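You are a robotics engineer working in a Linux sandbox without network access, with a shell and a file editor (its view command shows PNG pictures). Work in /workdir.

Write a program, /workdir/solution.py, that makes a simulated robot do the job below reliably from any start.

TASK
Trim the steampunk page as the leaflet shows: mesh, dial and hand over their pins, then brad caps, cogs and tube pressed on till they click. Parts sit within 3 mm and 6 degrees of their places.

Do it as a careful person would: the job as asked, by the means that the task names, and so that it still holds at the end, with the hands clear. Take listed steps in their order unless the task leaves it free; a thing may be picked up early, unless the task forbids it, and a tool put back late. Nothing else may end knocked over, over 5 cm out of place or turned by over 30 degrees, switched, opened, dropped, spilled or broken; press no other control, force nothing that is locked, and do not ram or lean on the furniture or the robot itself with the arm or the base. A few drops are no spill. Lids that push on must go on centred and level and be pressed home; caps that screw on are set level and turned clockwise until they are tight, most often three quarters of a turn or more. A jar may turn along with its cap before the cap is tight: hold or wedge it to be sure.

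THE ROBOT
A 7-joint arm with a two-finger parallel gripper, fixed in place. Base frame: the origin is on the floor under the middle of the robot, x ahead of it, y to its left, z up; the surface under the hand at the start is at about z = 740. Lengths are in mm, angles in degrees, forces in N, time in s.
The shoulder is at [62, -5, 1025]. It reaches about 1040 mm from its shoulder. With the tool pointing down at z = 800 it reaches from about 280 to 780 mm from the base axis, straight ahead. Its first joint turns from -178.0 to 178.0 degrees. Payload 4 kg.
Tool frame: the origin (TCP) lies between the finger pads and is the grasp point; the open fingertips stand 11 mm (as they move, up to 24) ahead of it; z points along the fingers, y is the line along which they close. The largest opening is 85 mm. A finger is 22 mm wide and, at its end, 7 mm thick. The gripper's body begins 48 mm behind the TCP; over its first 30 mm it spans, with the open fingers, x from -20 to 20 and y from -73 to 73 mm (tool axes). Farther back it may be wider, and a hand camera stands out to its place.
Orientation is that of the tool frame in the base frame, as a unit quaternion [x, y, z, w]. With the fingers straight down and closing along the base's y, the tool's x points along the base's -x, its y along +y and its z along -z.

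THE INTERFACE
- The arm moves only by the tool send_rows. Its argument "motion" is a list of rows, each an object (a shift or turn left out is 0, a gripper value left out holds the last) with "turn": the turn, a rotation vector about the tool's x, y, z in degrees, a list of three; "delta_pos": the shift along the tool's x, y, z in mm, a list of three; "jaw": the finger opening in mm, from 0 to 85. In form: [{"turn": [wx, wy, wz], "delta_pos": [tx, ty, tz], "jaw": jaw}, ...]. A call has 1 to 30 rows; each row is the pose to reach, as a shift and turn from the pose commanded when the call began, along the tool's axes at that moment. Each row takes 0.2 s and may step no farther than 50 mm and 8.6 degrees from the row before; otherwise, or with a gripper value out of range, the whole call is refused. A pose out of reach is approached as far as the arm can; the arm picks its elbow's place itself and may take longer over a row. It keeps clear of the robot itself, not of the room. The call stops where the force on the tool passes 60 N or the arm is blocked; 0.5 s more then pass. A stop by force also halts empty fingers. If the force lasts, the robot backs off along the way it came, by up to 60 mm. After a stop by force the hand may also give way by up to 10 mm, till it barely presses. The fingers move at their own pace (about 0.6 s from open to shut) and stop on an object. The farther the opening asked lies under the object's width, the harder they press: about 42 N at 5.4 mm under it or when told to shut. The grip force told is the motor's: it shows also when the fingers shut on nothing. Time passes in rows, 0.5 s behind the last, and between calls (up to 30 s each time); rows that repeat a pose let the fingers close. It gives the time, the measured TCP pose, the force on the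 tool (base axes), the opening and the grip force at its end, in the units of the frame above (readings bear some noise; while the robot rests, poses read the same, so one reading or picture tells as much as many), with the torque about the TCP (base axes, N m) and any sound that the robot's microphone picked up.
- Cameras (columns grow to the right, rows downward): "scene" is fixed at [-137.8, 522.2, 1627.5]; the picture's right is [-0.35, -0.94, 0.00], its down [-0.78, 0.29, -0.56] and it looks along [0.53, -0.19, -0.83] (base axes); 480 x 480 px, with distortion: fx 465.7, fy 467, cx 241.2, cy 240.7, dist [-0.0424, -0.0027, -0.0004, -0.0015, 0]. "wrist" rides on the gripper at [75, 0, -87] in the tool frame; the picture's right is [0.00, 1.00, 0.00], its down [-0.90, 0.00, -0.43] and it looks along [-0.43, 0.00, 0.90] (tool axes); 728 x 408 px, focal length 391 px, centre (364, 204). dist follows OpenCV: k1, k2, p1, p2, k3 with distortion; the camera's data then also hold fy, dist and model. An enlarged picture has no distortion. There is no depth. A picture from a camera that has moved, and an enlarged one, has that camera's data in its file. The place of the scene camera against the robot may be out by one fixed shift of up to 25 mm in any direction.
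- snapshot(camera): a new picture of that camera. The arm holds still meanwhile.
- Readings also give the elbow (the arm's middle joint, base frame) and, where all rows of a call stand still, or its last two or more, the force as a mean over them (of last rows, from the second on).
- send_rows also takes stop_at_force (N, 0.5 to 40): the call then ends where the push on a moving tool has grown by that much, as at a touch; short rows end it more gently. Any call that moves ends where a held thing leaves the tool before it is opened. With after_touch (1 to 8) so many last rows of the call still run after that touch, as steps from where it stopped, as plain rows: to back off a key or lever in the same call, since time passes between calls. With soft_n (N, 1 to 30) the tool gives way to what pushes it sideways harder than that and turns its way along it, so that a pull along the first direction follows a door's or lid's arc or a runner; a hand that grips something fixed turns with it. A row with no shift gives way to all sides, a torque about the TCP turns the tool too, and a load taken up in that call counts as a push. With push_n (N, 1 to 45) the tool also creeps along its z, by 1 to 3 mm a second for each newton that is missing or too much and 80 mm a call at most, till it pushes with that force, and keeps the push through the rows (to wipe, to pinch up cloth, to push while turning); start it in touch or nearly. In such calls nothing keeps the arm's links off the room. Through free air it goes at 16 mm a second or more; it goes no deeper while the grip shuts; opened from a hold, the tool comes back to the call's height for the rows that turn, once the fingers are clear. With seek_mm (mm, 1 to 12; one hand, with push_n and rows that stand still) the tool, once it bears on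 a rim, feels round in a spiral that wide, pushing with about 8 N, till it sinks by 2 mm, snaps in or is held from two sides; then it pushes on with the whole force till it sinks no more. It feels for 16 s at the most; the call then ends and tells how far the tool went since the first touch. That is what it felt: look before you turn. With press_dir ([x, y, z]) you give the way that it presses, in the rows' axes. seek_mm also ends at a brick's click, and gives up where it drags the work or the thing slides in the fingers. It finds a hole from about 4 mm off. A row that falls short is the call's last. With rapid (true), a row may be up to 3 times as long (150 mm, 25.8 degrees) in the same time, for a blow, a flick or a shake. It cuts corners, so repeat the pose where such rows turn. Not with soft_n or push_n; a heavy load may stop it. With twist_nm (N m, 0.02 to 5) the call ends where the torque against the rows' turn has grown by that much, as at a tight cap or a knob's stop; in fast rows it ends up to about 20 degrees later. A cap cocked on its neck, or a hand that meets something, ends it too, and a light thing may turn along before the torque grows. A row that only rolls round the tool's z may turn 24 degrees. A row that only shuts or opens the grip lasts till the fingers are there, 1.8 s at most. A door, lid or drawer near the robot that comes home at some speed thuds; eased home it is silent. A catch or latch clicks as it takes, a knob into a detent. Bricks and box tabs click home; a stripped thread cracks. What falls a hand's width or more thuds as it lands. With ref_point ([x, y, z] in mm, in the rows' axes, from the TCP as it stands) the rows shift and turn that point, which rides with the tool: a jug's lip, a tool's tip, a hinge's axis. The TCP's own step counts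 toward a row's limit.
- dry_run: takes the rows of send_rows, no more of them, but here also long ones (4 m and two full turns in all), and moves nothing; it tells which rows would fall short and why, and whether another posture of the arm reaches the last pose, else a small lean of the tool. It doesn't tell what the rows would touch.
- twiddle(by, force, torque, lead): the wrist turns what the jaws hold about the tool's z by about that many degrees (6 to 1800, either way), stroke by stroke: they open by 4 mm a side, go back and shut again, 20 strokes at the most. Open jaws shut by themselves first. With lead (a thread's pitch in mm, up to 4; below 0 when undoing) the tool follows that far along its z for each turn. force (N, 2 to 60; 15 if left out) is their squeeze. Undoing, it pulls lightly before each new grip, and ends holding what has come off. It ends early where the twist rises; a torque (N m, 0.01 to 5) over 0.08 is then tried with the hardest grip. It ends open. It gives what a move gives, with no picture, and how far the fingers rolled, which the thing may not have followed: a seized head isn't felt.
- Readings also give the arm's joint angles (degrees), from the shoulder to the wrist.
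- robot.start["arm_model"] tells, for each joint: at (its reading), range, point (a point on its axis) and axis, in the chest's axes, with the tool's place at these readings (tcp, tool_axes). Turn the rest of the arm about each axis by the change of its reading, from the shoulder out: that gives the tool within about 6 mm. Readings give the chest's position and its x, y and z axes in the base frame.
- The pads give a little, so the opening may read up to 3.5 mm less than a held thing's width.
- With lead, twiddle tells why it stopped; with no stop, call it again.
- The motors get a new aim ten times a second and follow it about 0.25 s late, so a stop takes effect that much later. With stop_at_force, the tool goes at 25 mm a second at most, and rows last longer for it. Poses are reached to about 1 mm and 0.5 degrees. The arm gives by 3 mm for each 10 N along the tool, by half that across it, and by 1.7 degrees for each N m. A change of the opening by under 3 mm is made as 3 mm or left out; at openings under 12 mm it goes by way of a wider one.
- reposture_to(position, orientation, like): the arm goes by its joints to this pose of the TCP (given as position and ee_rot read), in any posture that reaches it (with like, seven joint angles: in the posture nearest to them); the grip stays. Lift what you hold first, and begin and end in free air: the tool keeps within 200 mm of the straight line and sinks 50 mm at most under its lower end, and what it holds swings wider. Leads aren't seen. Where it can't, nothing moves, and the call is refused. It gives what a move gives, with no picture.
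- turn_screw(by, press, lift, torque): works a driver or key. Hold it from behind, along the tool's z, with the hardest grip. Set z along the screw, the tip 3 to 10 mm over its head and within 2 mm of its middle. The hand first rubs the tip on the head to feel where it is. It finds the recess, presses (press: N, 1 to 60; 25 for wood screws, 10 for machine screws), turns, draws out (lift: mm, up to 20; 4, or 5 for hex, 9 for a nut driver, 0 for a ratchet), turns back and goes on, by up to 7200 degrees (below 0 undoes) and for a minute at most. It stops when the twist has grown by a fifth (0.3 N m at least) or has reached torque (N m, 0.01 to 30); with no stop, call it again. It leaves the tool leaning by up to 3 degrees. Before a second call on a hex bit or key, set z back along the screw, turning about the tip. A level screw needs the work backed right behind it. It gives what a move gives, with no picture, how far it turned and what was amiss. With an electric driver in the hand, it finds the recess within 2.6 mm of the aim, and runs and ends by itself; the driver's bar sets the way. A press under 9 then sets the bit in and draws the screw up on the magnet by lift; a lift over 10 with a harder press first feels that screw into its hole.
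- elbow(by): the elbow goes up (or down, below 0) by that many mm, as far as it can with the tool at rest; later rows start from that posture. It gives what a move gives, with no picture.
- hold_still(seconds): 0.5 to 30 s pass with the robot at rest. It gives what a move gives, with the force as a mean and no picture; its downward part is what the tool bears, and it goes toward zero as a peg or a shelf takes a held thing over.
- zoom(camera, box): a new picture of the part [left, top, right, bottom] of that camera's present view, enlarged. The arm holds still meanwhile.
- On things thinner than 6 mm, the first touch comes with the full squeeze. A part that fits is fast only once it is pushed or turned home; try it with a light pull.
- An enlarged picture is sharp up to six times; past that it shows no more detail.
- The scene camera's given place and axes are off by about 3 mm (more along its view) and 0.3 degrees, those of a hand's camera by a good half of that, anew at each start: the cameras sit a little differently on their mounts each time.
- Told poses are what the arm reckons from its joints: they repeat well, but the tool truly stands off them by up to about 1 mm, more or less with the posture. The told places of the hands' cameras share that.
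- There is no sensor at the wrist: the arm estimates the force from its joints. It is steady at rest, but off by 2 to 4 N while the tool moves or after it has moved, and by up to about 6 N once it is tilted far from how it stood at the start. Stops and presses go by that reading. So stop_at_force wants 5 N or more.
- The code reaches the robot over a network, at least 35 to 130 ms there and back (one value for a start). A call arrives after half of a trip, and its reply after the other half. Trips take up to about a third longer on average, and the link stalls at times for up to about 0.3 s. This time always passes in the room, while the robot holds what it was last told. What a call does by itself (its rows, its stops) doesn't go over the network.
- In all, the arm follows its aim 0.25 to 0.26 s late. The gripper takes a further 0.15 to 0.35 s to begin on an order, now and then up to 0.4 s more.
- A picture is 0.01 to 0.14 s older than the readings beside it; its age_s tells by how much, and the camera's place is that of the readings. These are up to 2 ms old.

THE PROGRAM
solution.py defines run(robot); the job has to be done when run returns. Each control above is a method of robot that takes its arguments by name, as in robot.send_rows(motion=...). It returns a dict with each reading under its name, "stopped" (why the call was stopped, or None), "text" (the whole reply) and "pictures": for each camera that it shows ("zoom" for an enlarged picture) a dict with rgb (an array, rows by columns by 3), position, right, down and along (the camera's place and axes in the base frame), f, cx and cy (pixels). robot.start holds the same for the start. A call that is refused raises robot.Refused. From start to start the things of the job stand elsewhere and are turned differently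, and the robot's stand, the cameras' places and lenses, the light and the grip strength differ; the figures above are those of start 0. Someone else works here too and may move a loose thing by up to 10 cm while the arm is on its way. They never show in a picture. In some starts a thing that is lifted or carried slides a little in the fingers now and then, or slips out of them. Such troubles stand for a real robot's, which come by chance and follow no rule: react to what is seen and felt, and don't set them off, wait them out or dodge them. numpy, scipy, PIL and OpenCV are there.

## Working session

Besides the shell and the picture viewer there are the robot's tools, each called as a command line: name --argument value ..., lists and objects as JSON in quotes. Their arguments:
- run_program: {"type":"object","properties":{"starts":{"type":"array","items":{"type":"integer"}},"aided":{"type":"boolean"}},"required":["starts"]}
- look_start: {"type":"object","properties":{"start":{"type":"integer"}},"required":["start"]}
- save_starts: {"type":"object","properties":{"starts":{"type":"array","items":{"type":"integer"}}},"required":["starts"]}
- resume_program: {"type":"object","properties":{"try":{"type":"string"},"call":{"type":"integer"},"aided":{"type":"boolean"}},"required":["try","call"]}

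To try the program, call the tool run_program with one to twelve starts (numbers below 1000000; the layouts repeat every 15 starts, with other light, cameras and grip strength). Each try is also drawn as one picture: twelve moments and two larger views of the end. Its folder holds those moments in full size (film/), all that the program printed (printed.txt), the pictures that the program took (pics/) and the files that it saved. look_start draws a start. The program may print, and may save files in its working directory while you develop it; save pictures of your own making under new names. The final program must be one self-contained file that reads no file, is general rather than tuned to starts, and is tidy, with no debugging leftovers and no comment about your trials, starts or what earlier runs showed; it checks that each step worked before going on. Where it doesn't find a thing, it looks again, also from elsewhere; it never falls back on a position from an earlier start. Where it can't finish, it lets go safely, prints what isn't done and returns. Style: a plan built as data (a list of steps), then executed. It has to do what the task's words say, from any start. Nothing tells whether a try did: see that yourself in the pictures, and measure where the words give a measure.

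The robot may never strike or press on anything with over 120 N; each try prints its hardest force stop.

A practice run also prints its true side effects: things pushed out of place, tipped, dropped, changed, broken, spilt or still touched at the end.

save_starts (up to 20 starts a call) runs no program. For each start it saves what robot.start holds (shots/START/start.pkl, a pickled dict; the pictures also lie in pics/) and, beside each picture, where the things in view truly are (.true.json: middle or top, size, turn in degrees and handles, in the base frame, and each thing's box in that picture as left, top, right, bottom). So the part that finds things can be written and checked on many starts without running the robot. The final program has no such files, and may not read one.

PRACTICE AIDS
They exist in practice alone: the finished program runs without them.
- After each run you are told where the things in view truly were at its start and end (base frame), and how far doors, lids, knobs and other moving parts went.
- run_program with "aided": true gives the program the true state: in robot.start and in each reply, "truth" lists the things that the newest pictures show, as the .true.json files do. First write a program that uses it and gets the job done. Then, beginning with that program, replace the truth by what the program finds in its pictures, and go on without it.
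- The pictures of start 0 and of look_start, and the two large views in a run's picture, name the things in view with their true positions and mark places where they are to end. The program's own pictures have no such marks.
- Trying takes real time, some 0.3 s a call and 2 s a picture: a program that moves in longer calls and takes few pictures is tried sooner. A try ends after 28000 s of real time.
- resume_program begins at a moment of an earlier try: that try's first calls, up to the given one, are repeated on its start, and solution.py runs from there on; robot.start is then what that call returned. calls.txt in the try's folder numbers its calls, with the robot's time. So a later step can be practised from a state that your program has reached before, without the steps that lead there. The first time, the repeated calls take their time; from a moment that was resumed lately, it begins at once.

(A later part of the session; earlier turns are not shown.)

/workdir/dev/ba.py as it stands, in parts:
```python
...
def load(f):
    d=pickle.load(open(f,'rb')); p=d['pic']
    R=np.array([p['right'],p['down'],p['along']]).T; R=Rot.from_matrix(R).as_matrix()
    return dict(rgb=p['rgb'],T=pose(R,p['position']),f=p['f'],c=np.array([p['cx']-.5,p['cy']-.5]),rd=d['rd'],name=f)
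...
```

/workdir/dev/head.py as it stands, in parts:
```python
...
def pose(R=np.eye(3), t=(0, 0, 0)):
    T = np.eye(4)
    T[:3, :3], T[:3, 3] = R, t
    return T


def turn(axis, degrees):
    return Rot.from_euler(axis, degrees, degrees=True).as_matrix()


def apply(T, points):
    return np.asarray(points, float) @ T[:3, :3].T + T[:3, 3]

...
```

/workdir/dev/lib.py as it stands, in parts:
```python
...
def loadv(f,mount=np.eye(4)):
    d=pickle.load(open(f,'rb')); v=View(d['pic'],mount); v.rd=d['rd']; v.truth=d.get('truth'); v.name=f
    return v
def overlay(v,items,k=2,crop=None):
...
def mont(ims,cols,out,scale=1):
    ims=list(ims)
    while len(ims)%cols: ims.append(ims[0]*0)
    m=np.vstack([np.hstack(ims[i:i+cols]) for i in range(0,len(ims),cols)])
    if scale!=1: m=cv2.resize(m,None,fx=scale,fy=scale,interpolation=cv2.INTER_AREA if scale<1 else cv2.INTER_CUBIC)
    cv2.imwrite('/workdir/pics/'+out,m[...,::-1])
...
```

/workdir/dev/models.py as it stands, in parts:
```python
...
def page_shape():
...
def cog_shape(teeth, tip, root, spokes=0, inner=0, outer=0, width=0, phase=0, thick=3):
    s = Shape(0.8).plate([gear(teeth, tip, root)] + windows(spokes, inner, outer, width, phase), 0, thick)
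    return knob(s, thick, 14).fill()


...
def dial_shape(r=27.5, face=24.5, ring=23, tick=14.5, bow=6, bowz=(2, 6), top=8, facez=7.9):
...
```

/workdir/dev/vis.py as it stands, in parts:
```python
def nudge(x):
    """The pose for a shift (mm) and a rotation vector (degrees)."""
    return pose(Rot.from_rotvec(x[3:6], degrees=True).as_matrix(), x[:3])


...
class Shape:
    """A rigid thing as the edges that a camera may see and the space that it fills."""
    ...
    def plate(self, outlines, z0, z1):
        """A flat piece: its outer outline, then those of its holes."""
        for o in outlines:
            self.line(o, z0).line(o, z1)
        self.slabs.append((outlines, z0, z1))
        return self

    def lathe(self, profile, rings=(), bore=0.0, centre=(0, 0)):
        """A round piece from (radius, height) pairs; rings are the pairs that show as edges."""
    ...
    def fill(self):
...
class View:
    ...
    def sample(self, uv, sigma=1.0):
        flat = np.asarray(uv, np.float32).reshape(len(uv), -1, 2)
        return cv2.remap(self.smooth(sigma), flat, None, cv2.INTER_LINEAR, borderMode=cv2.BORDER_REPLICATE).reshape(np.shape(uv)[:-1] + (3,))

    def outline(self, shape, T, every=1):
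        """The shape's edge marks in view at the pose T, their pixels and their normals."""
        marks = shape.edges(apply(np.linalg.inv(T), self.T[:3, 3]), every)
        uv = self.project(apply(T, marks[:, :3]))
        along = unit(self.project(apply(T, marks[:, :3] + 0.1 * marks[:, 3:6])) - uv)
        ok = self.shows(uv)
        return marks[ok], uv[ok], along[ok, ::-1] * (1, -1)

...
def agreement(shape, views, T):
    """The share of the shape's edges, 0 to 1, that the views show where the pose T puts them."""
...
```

View /workdir/pics/m0.png

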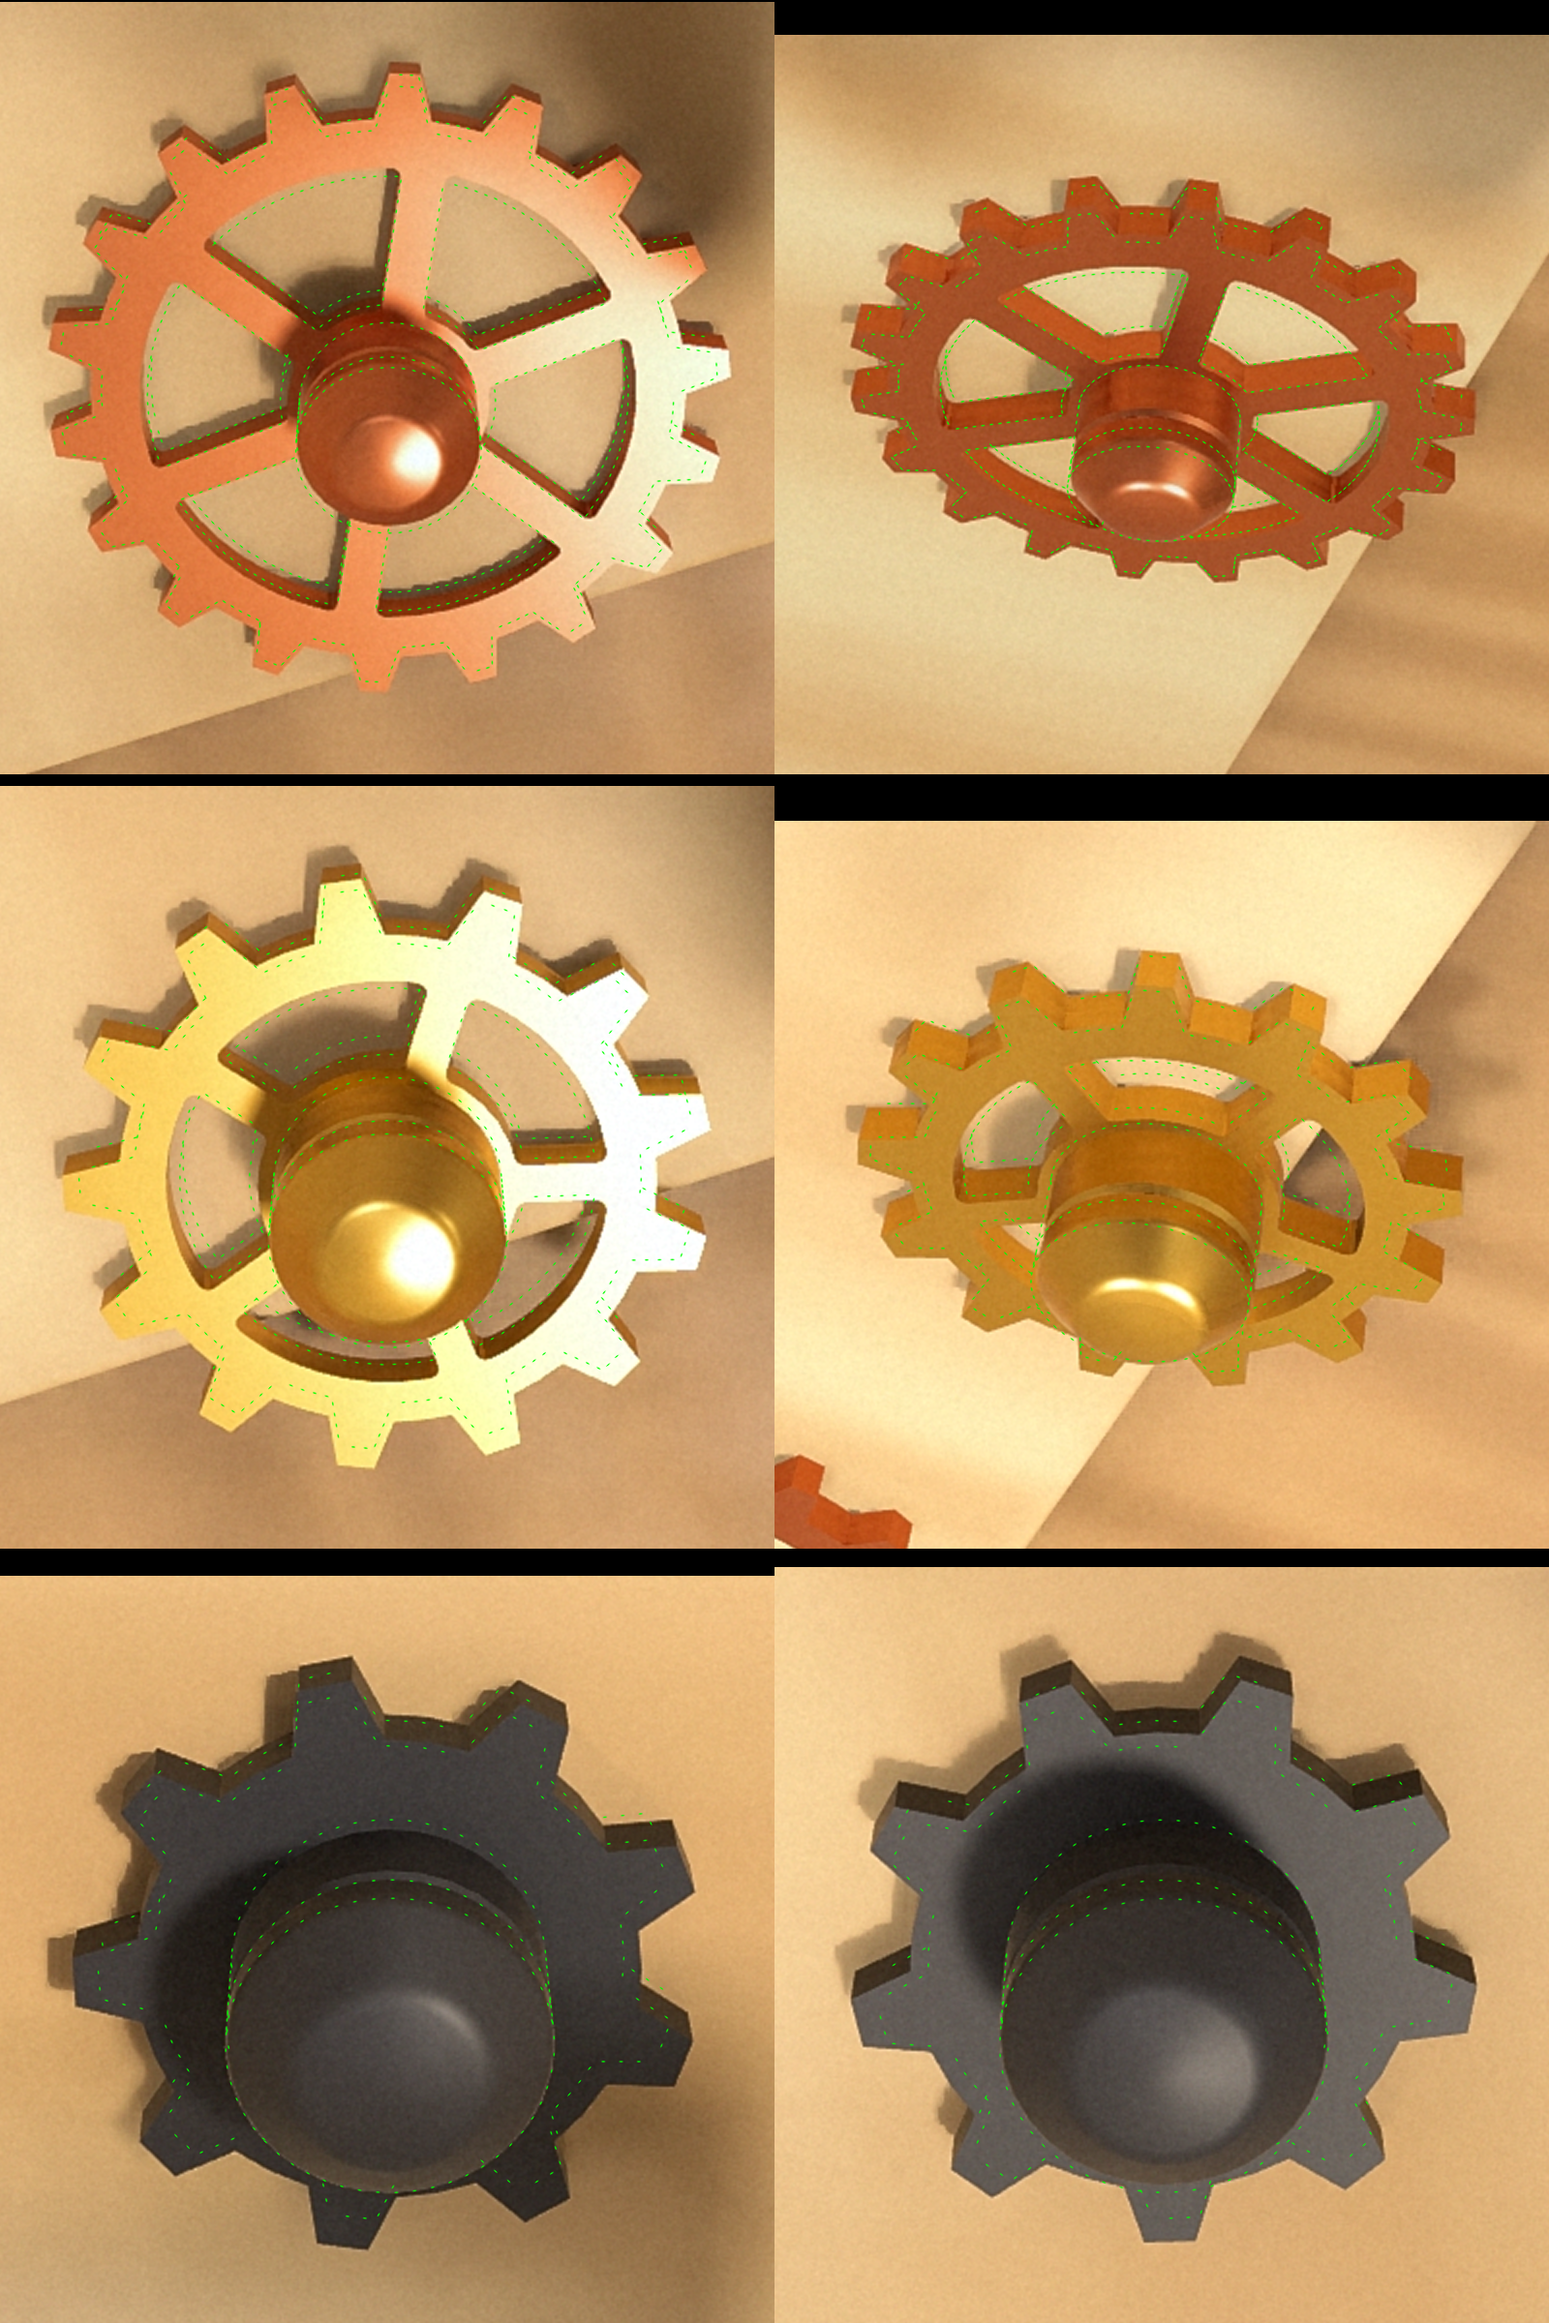

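```bash
cd /workdir; cat >> dev/lib.py <<'EOF'
def edgescore(s,views,T,sig=1.2):
    tot=0;n=0
    for v in views:
        m,uv,nn=v.outline(s,T)
        d=(v.sample(uv+.7*nn,sig)-v.sample(uv-.7*nn,sig))/1.4
        g=np.linalg.norm(d,axis=-1)*(d.sum(-1)*m[:,6]<=0)
        tot+=np.sqrt(g+.5).sum(); n+=len(g)
    return tot/max(n,1)
def tune(fn,par,sets,steps=(.4,.2,.1,.05),spread=(2,2,2,.2,.2,2)):
    par=dict(par); sets=[list(x) for x in sets]
    for st in steps:
        for rep in range(2):
            s=fn(**par)
            for x in sets: x[1]=fit(s,x[0],x[1],.6,spread=spread)
            f=lambda s:sum(edgescore(s,v,T,1.0+st*4) for v,T in sets)
            for k in par:
                c=[(f(fn(**{**par,k:par[k]+d*st})),d) for d in (-2,-1,0,1,2)]
                par[k]=round(par[k]+max(c)[1]*st,3)
    return par,[x[1] for x in sets]
def desc(T): return f"{T[:3,3]} {Rot.from_matrix(T[:3,:3]).as_euler('xyz',degrees=True)}"
EOF
cat > /tmp/t.py <<'EOF'
exec(open('dev/lib.py').read())
m2,T2=pickle.load(open('dev/cal.pkl','rb'))['s10']
L=lambda n,ks:[loadv(f'runs/004_start10/{n}{k}.pkl',nudge(m2)) for k in ks]
out=[]
for n,ks,fn,par,p,yaw in [('lcog',(1,2),lambda **k:cog_shape(18,spokes=6,**k),dict(tip=27,root=23.3,inner=8.5,outer=19.5,width=3.2,thick=3),(431,460,749),2),
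   ('mcog',(1,2),lambda **k:cog_shape(13,spokes=5,**k),dict(tip=20,root=16.4,inner=8.5,outer=13.5,width=2.6,thick=3),(359,477,749),-54),
   ('scog',(0,1),lambda **k:cog_shape(9,**k),dict(tip=14,root=11.3,thick=3),(362,389,749),-179),
   ('mesh',(0,1,2),mesh_shape,dict(hole=6.4,thick=2.4,wx=47.6,wy=83.6,corner=1.2),(525,340,757),-90)]:
    v=L(n,ks); T=fit(fn(**par),v,pose(turn('z',yaw),p),1.6,spread=(2,2,2,.2,.2,2))
    par,(T,)=tune(fn,par,[(v,T)],steps=(.2,.1,.05))
    s=fn(**par); print(n,par,desc(T),agreement(s,v,T))
    out+=[overlay(x,[(s,T)],2,(T[:3,3],400)) for x in v[:2]]
mont(out[2:],2,'m0.png')
EOF
time python3 /tmp/t.py
```

```text
lcog {'tip': 27.05, 'root': 23.55, 'inner': 8.05, 'outer': 19.65, 'width': 3.3, 'thick': 3.0} [431.17 460.18 749.12] [-0.1  -0.04  2.23] 0.8624561
mcog {'tip': 20.0, 'root': 16.55, 'inner': 8.0, 'outer': 13.6, 'width': 2.6, 'thick': 3.0} [359.09 477.32 749.29] [  0.06  -0.06 -53.62] 0.8750558
scog {'tip': 14.05, 'root': 11.25, 'thick': 3.65} [362.15 389.18 748.33] [   0.29    0.17 -178.94] 0.84524477
mesh {'hole': 6.6, 'thick': 2.4, 'wx': 47.35, 'wy': 83.5, 'corner': 1.6} [525.01 340.38 756.96] [ -0.02  -0.17 -89.94] 0.80662185
real	0m13.009s
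user	0m12.855s
sys	0m0.318s
```

View /workdir/pics/m0.png

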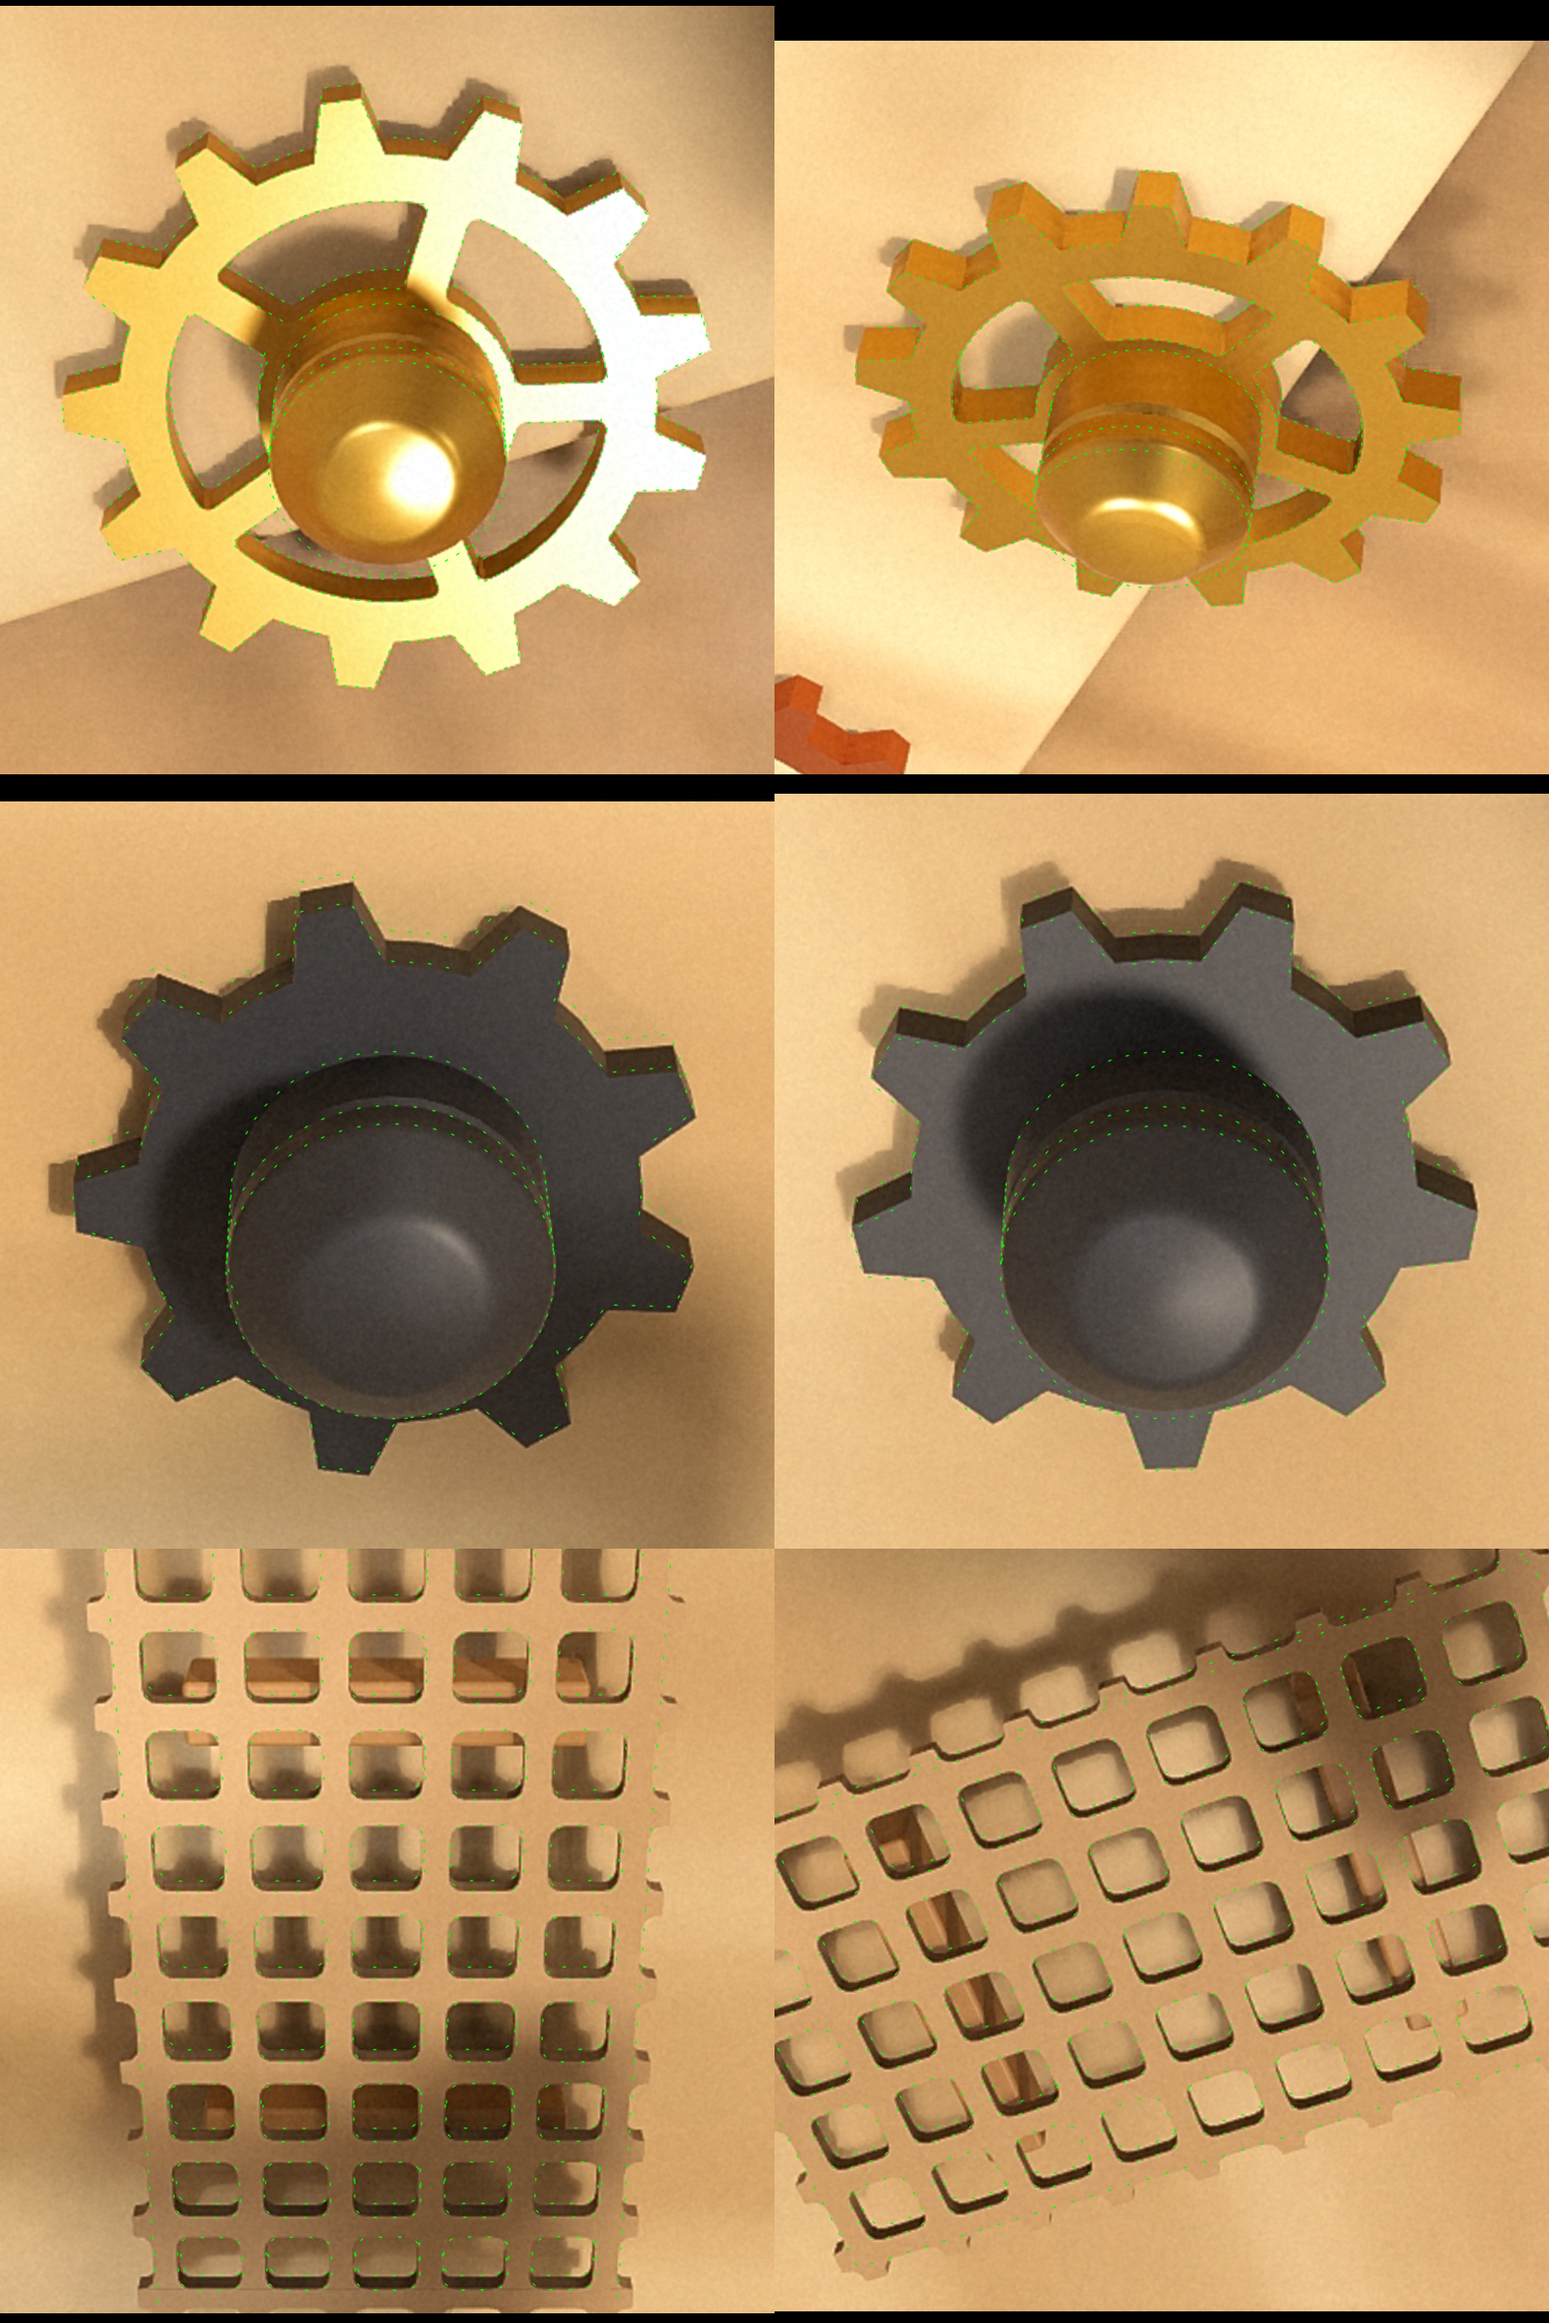

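```bash
cd /workdir; cat > /tmp/t.py <<'EOF'
exec(open('dev/lib.py').read())
m2,T2=pickle.load(open('dev/cal.pkl','rb'))['s10']
L=lambda n,ks:[loadv(f'runs/004_start10/{n}{k}.pkl',nudge(m2)) for k in ks]
def cap2(r=7,g0=7,g1=7.6,sh=9,r2=4,z2=11.4):
    return Shape(0.5).lathe([(r,0),(r,sh),(r2,z2),(0,12)],[(r,0),(r,g0),(r,g1),(r,sh),(r2,z2)]).fill()
out=[]
Rd=Rot.from_euler('y',19,degrees=True).as_matrix()@turn('z',-14)
for n,ks,fn,par,T,sp in [('cap',(0,1,2,3),cap2,dict(r=7,g0=7,g1=7.6,sh=9,r2=4,z2=11.4),pose(t=(435,30,749)),(2,2,.5,.2,.2,2)),
   ('hand',(0,1,2,3),hand_shape,dict(tip=24,neck=16,barb=3.5,w0=2,w1=1.2,thick=2,r=6,bore=2.5,top=8),pose(turn('z',-114),(575,-110,749))@pose(t=(-9,0,0)),(2,2,2,.2,.2,2)),
   ('dial',(0,1,3,2),lambda b0,b1,**k:dial_shape(bowz=(b0,b1),**k),dict(r=27.5,face=24.5,ring=23,tick=14.5,bow=6,b0=2,b1=6,facez=7.9),pose(Rd,(609,-12,752))@pose(t=(0,-7.3,-4)),(3,3,3,4,4,4)),
   ('tube',(0,1,2),tube_shape,dict(r=7,body=6.6,end=21.5,half=29),pose(turn('z',-19)@turn('y',90),(561,462,756)),(2,2,2,2,2,2))]:
    v=L(n,ks); T=fit(fn(**par),v,T,2.5,spread=sp)
    par,(T,)=tune(fn,par,[(v,T)],steps=(.3,.15,.05),spread=sp)
    s=fn(**par); print(n,par,desc(T),agreement(s,v,T))
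    out+=[overlay(x,[(s,T)],2 if n!='cap' else 2.5,(apply(T,(9*(n=='hand'),7*(n=='dial'),4)),370)) for x in (v[0],v[1],v[2])]
mont(out,3,'m0.png',.85)
EOF
time python3 /tmp/t.py
```

```text
cap {'r': 6.7, 'g0': 7.05, 'g1': 7.05, 'sh': 9.3, 'r2': 3.9, 'z2': 11.55} [435.26  30.22 749.29] [ 0.03  0.13 -0.1 ] 0.8620829
hand {'tip': 24.15, 'neck': 16.0, 'barb': 3.65, 'w0': 2.2, 'w1': 1.25, 'thick': 2.0, 'r': 6.25, 'bore': 2.55, 'top': 7.45} [ 579.37 -101.74  749.43] [   0.21    0.15 -113.63] 0.9448243
dial {'r': 27.5, 'face': 24.6, 'ring': 22.85, 'tick': 14.4, 'bow': 5.65, 'b0': 3.0, 'b1': 4.5, 'facez': 7.65} [606.15 -18.92 749.12] [ -4.6   18.41 -14.01] 0.8998908
tube {'r': 7.0, 'body': 6.6, 'end': 21.55, 'half': 29.0} [561.03 462.49 756.29] [ -5.76  89.62 -24.52] 0.9088041
real	0m13.655s
user	0m13.490s
sys	0m0.374s
```

View /workdir/pics/m0.png

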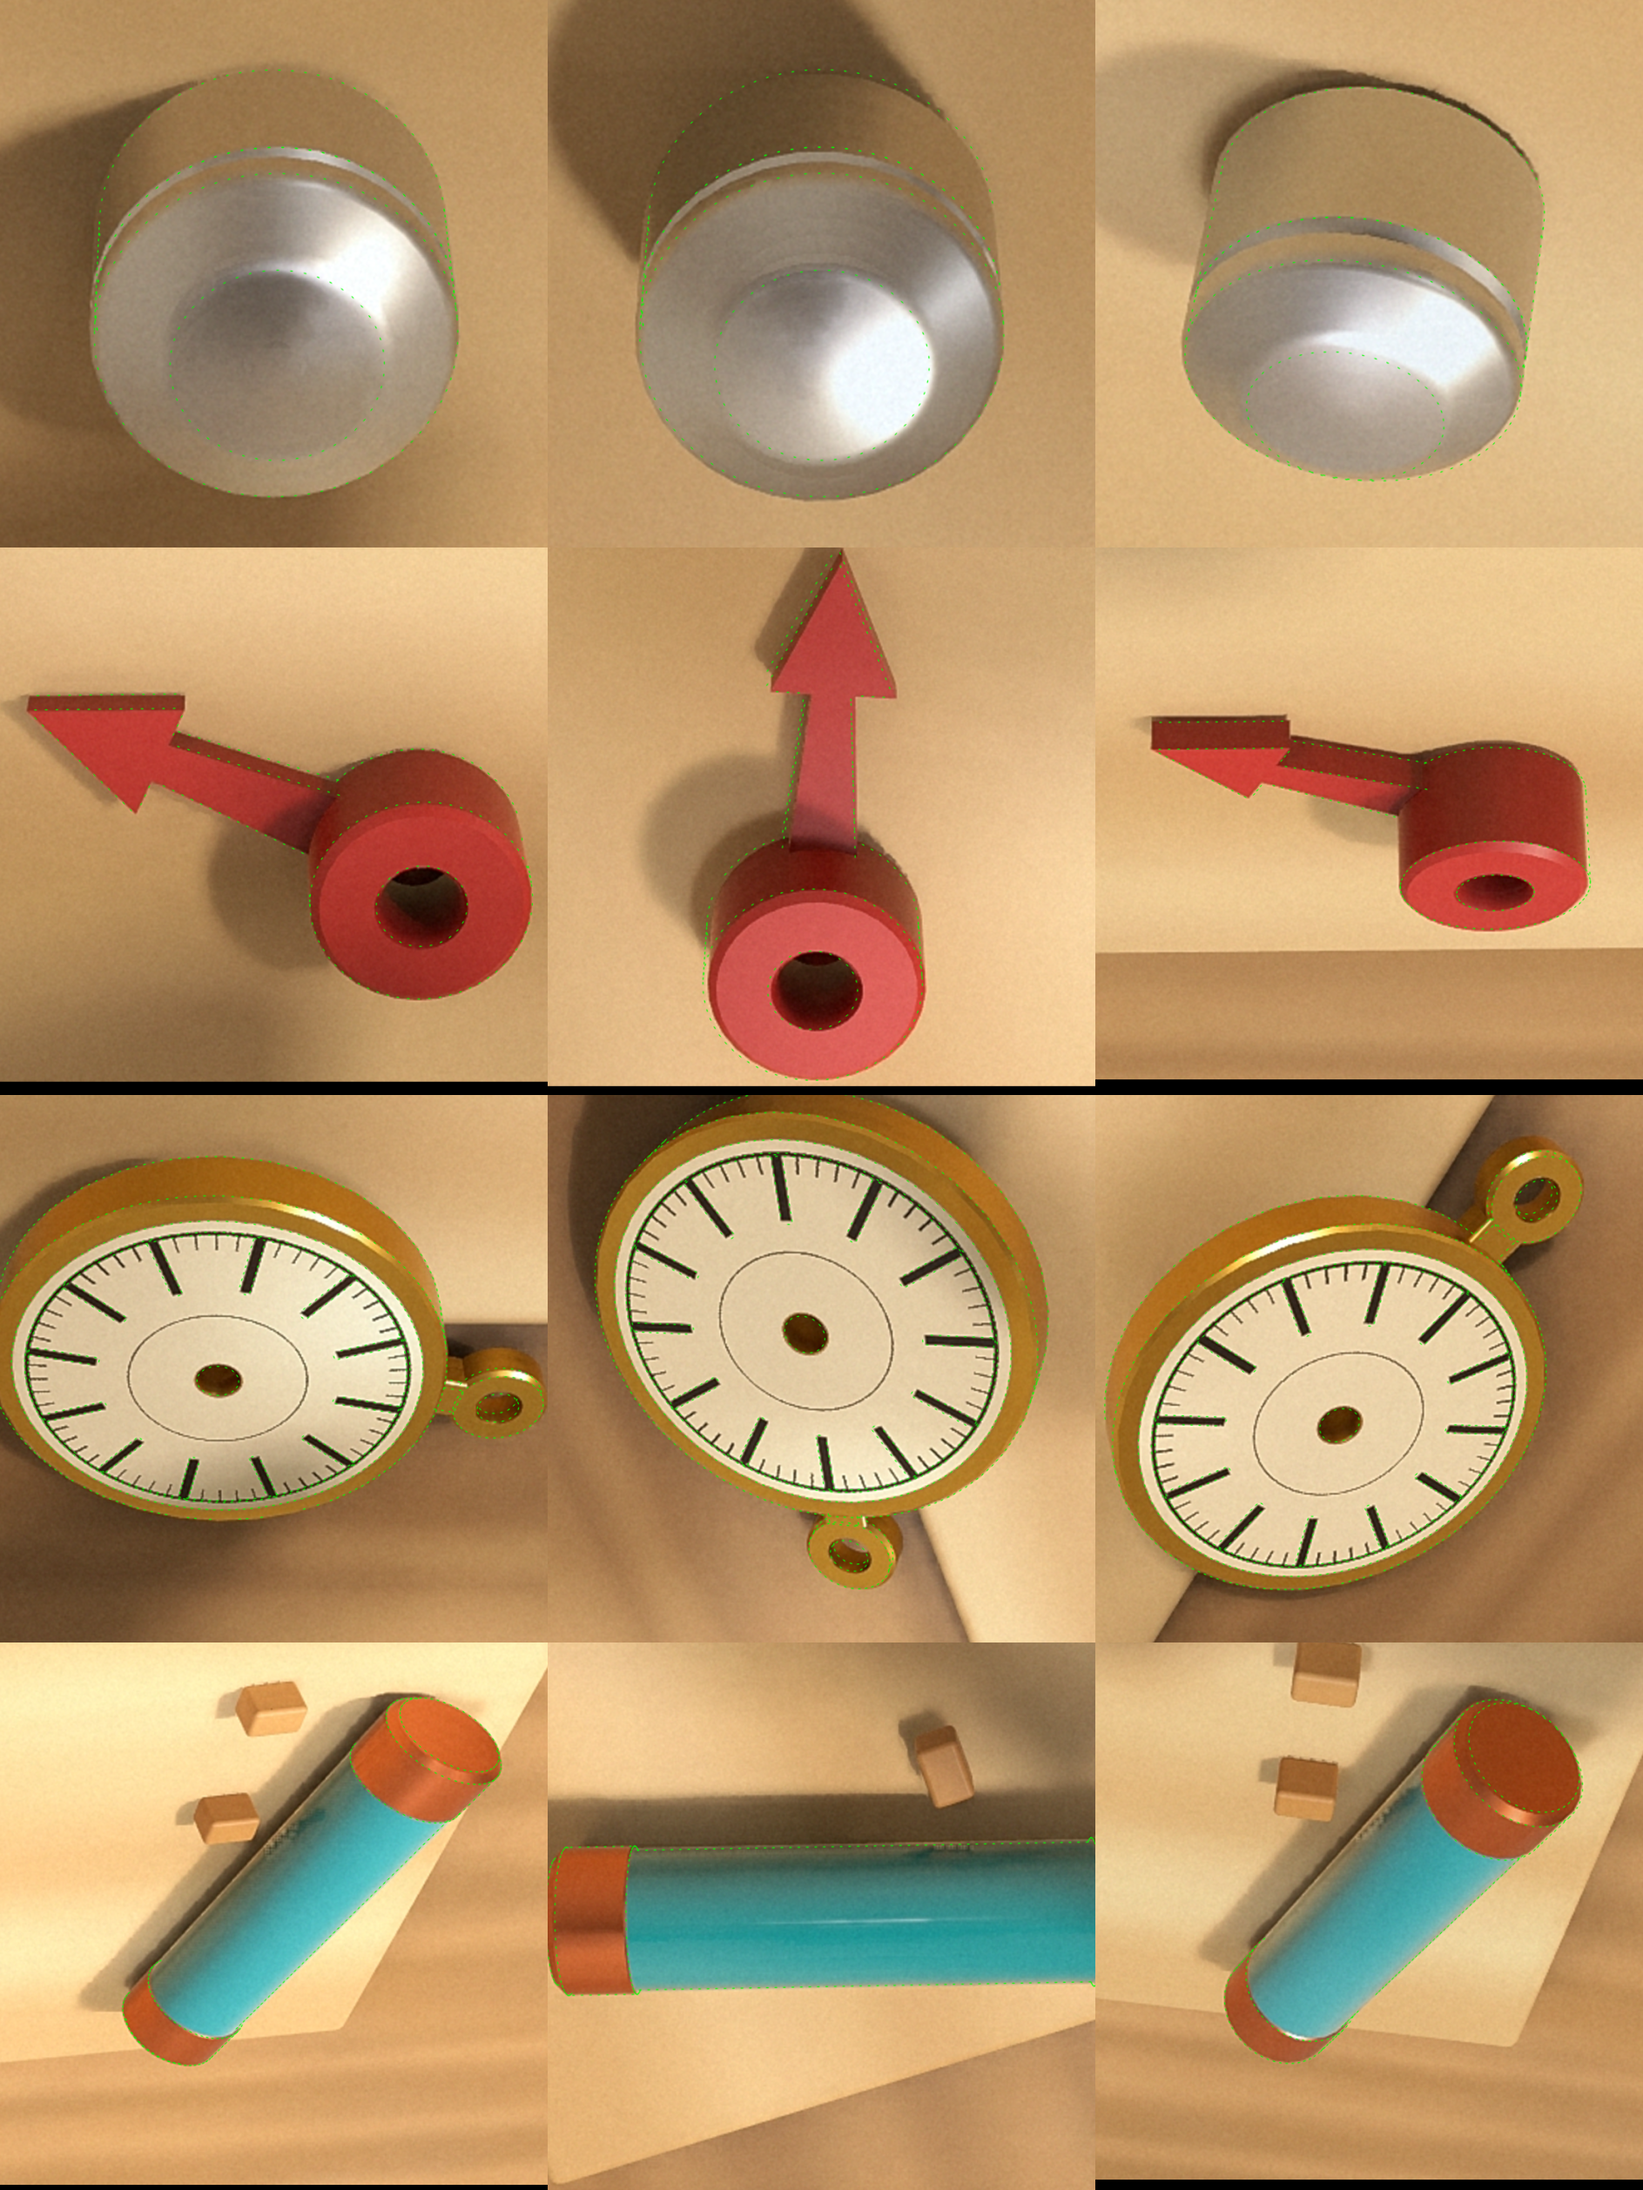

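```bash
cd /workdir; cat > /tmp/t.py <<'EOF'
exec(open('dev/lib.py').read())
C=pickle.load(open('dev/cal.pkl','rb')); m2,T2=C['s10']; m3,T3=C['s3']
PAGE=page_shape()
V=[loadv(f'runs/004_start10/{n}{k}.pkl',nudge(m2)) for n in ('pclip','pcog','pmesh','pdial') for k in range(4)]
TS=[fit(PAGE,[v],T2,.6,spread=(.3,.3,.3,.03,.03,.05)) for v in V]
V3=[loadv(f'runs/005_start3/pg{k}.pkl',nudge(m3)) for k in range(18)]
TS+=[fit(PAGE,[v],T3,.6,spread=(.3,.3,.3,.03,.03,.05)) for v in V3]; V+=V3
for v,T in zip(V,TS): v.T=np.linalg.inv(T)@v.T
I=np.eye(4)
def tune0(fn,par,V,steps=(.4,.2,.1,.05)):
    for st in steps:
        for rep in range(2):
            for k in par:
                c=[(edgescore(fn(**{**par,k:par[k]+d*st}),V,I,1.0+st*3),d) for d in (-2,-1,0,1,2)]
                par[k]=round(par[k]+max(c)[1]*st,3)
    return par
def pin(x,y,h,r=2,sh=2.5,rt=.9,z0=0):
    s=Shape(.5).lathe([(r,z0),(r,h-sh),(rt,h)],[(r,z0),(rt,h)],centre=(x,y))
    if z0: s.lathe([(6,0),(6,z0)],[(6,0),(6,z0)],centre=(x,y))
    return s.fill()
items=[]
for par in [dict(x=40,y=62,h=24,r=2,sh=2.5,rt=.9),dict(x=40,y=98,h=10),dict(x=-50,y=71,h=9),dict(x=-50,y=-1,h=9),dict(x=50,y=-70,h=11,z0=1.5),dict(x=16.4,y=-36.4,h=11,z0=1.5),dict(x=44.7,y=-16.6,h=11,z0=1.5)]:
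    par=tune0(pin,par,V); print(par); items.append((pin(**par),I))
def clip(x,y,w=6,gap=15,t=3,h=13,base=2):
    s=Shape(.7).plate([box(w,gap+2*t,(x,y))],0,base)
    for k in (-1,1): s.plate([box(w,t,(x,y+k*(gap+t)/2))],0,h)
    return s.fill()
for par in [dict(x=-65,y=-88,w=6,gap=15,t=3,h=13,base=2),dict(x=-27,y=-88,w=6,gap=15,t=3,h=13,base=2)]:
    par=tune0(clip,par,V); print(par); items.append((clip(**par),I))
mont([overlay(V[i],items,1.4) for i in (1,2,6,10,13,14)],2,'m0.png')
# leaflet
v=loadv('runs/005_start3/leaf4.pkl')
src=np.float32([[450,91],[263,160],[336,452],[531,388]])
cv2.imwrite('pics/m1.png',cv2.resize(v.rgb[70:408,250:550],None,fx=4,fy=4,interpolation=cv2.INTER_CUBIC)[...,::-1])
EOF
time python3 /tmp/t.py
```

```text
Traceback (most recent call last):
  File "/tmp/t.py", line 23, in <module>
    par=tune0(pin,par,V); print(par); items.append((pin(**par),I))
  File "/tmp/t.py", line 14, in tune0
    c=[(edgescore(fn(**{**par,k:par[k]+d*st}),V,I,1.0+st*3),d) for d in (-2,-1,0,1,2)]
        ~~~~~~~~~^^^^^^^^^^^^^^^^^^^^^^^^^^^^^^^^^^^^^^^^^^
  File "<string>", line 41, in edgescore
  File "<string>", line 168, in sample
ValueError: cannot reshape array of size 0 into shape (0,newaxis,2)

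real	0m0.979s
user	0m0.994s
sys	0m0.125s
```

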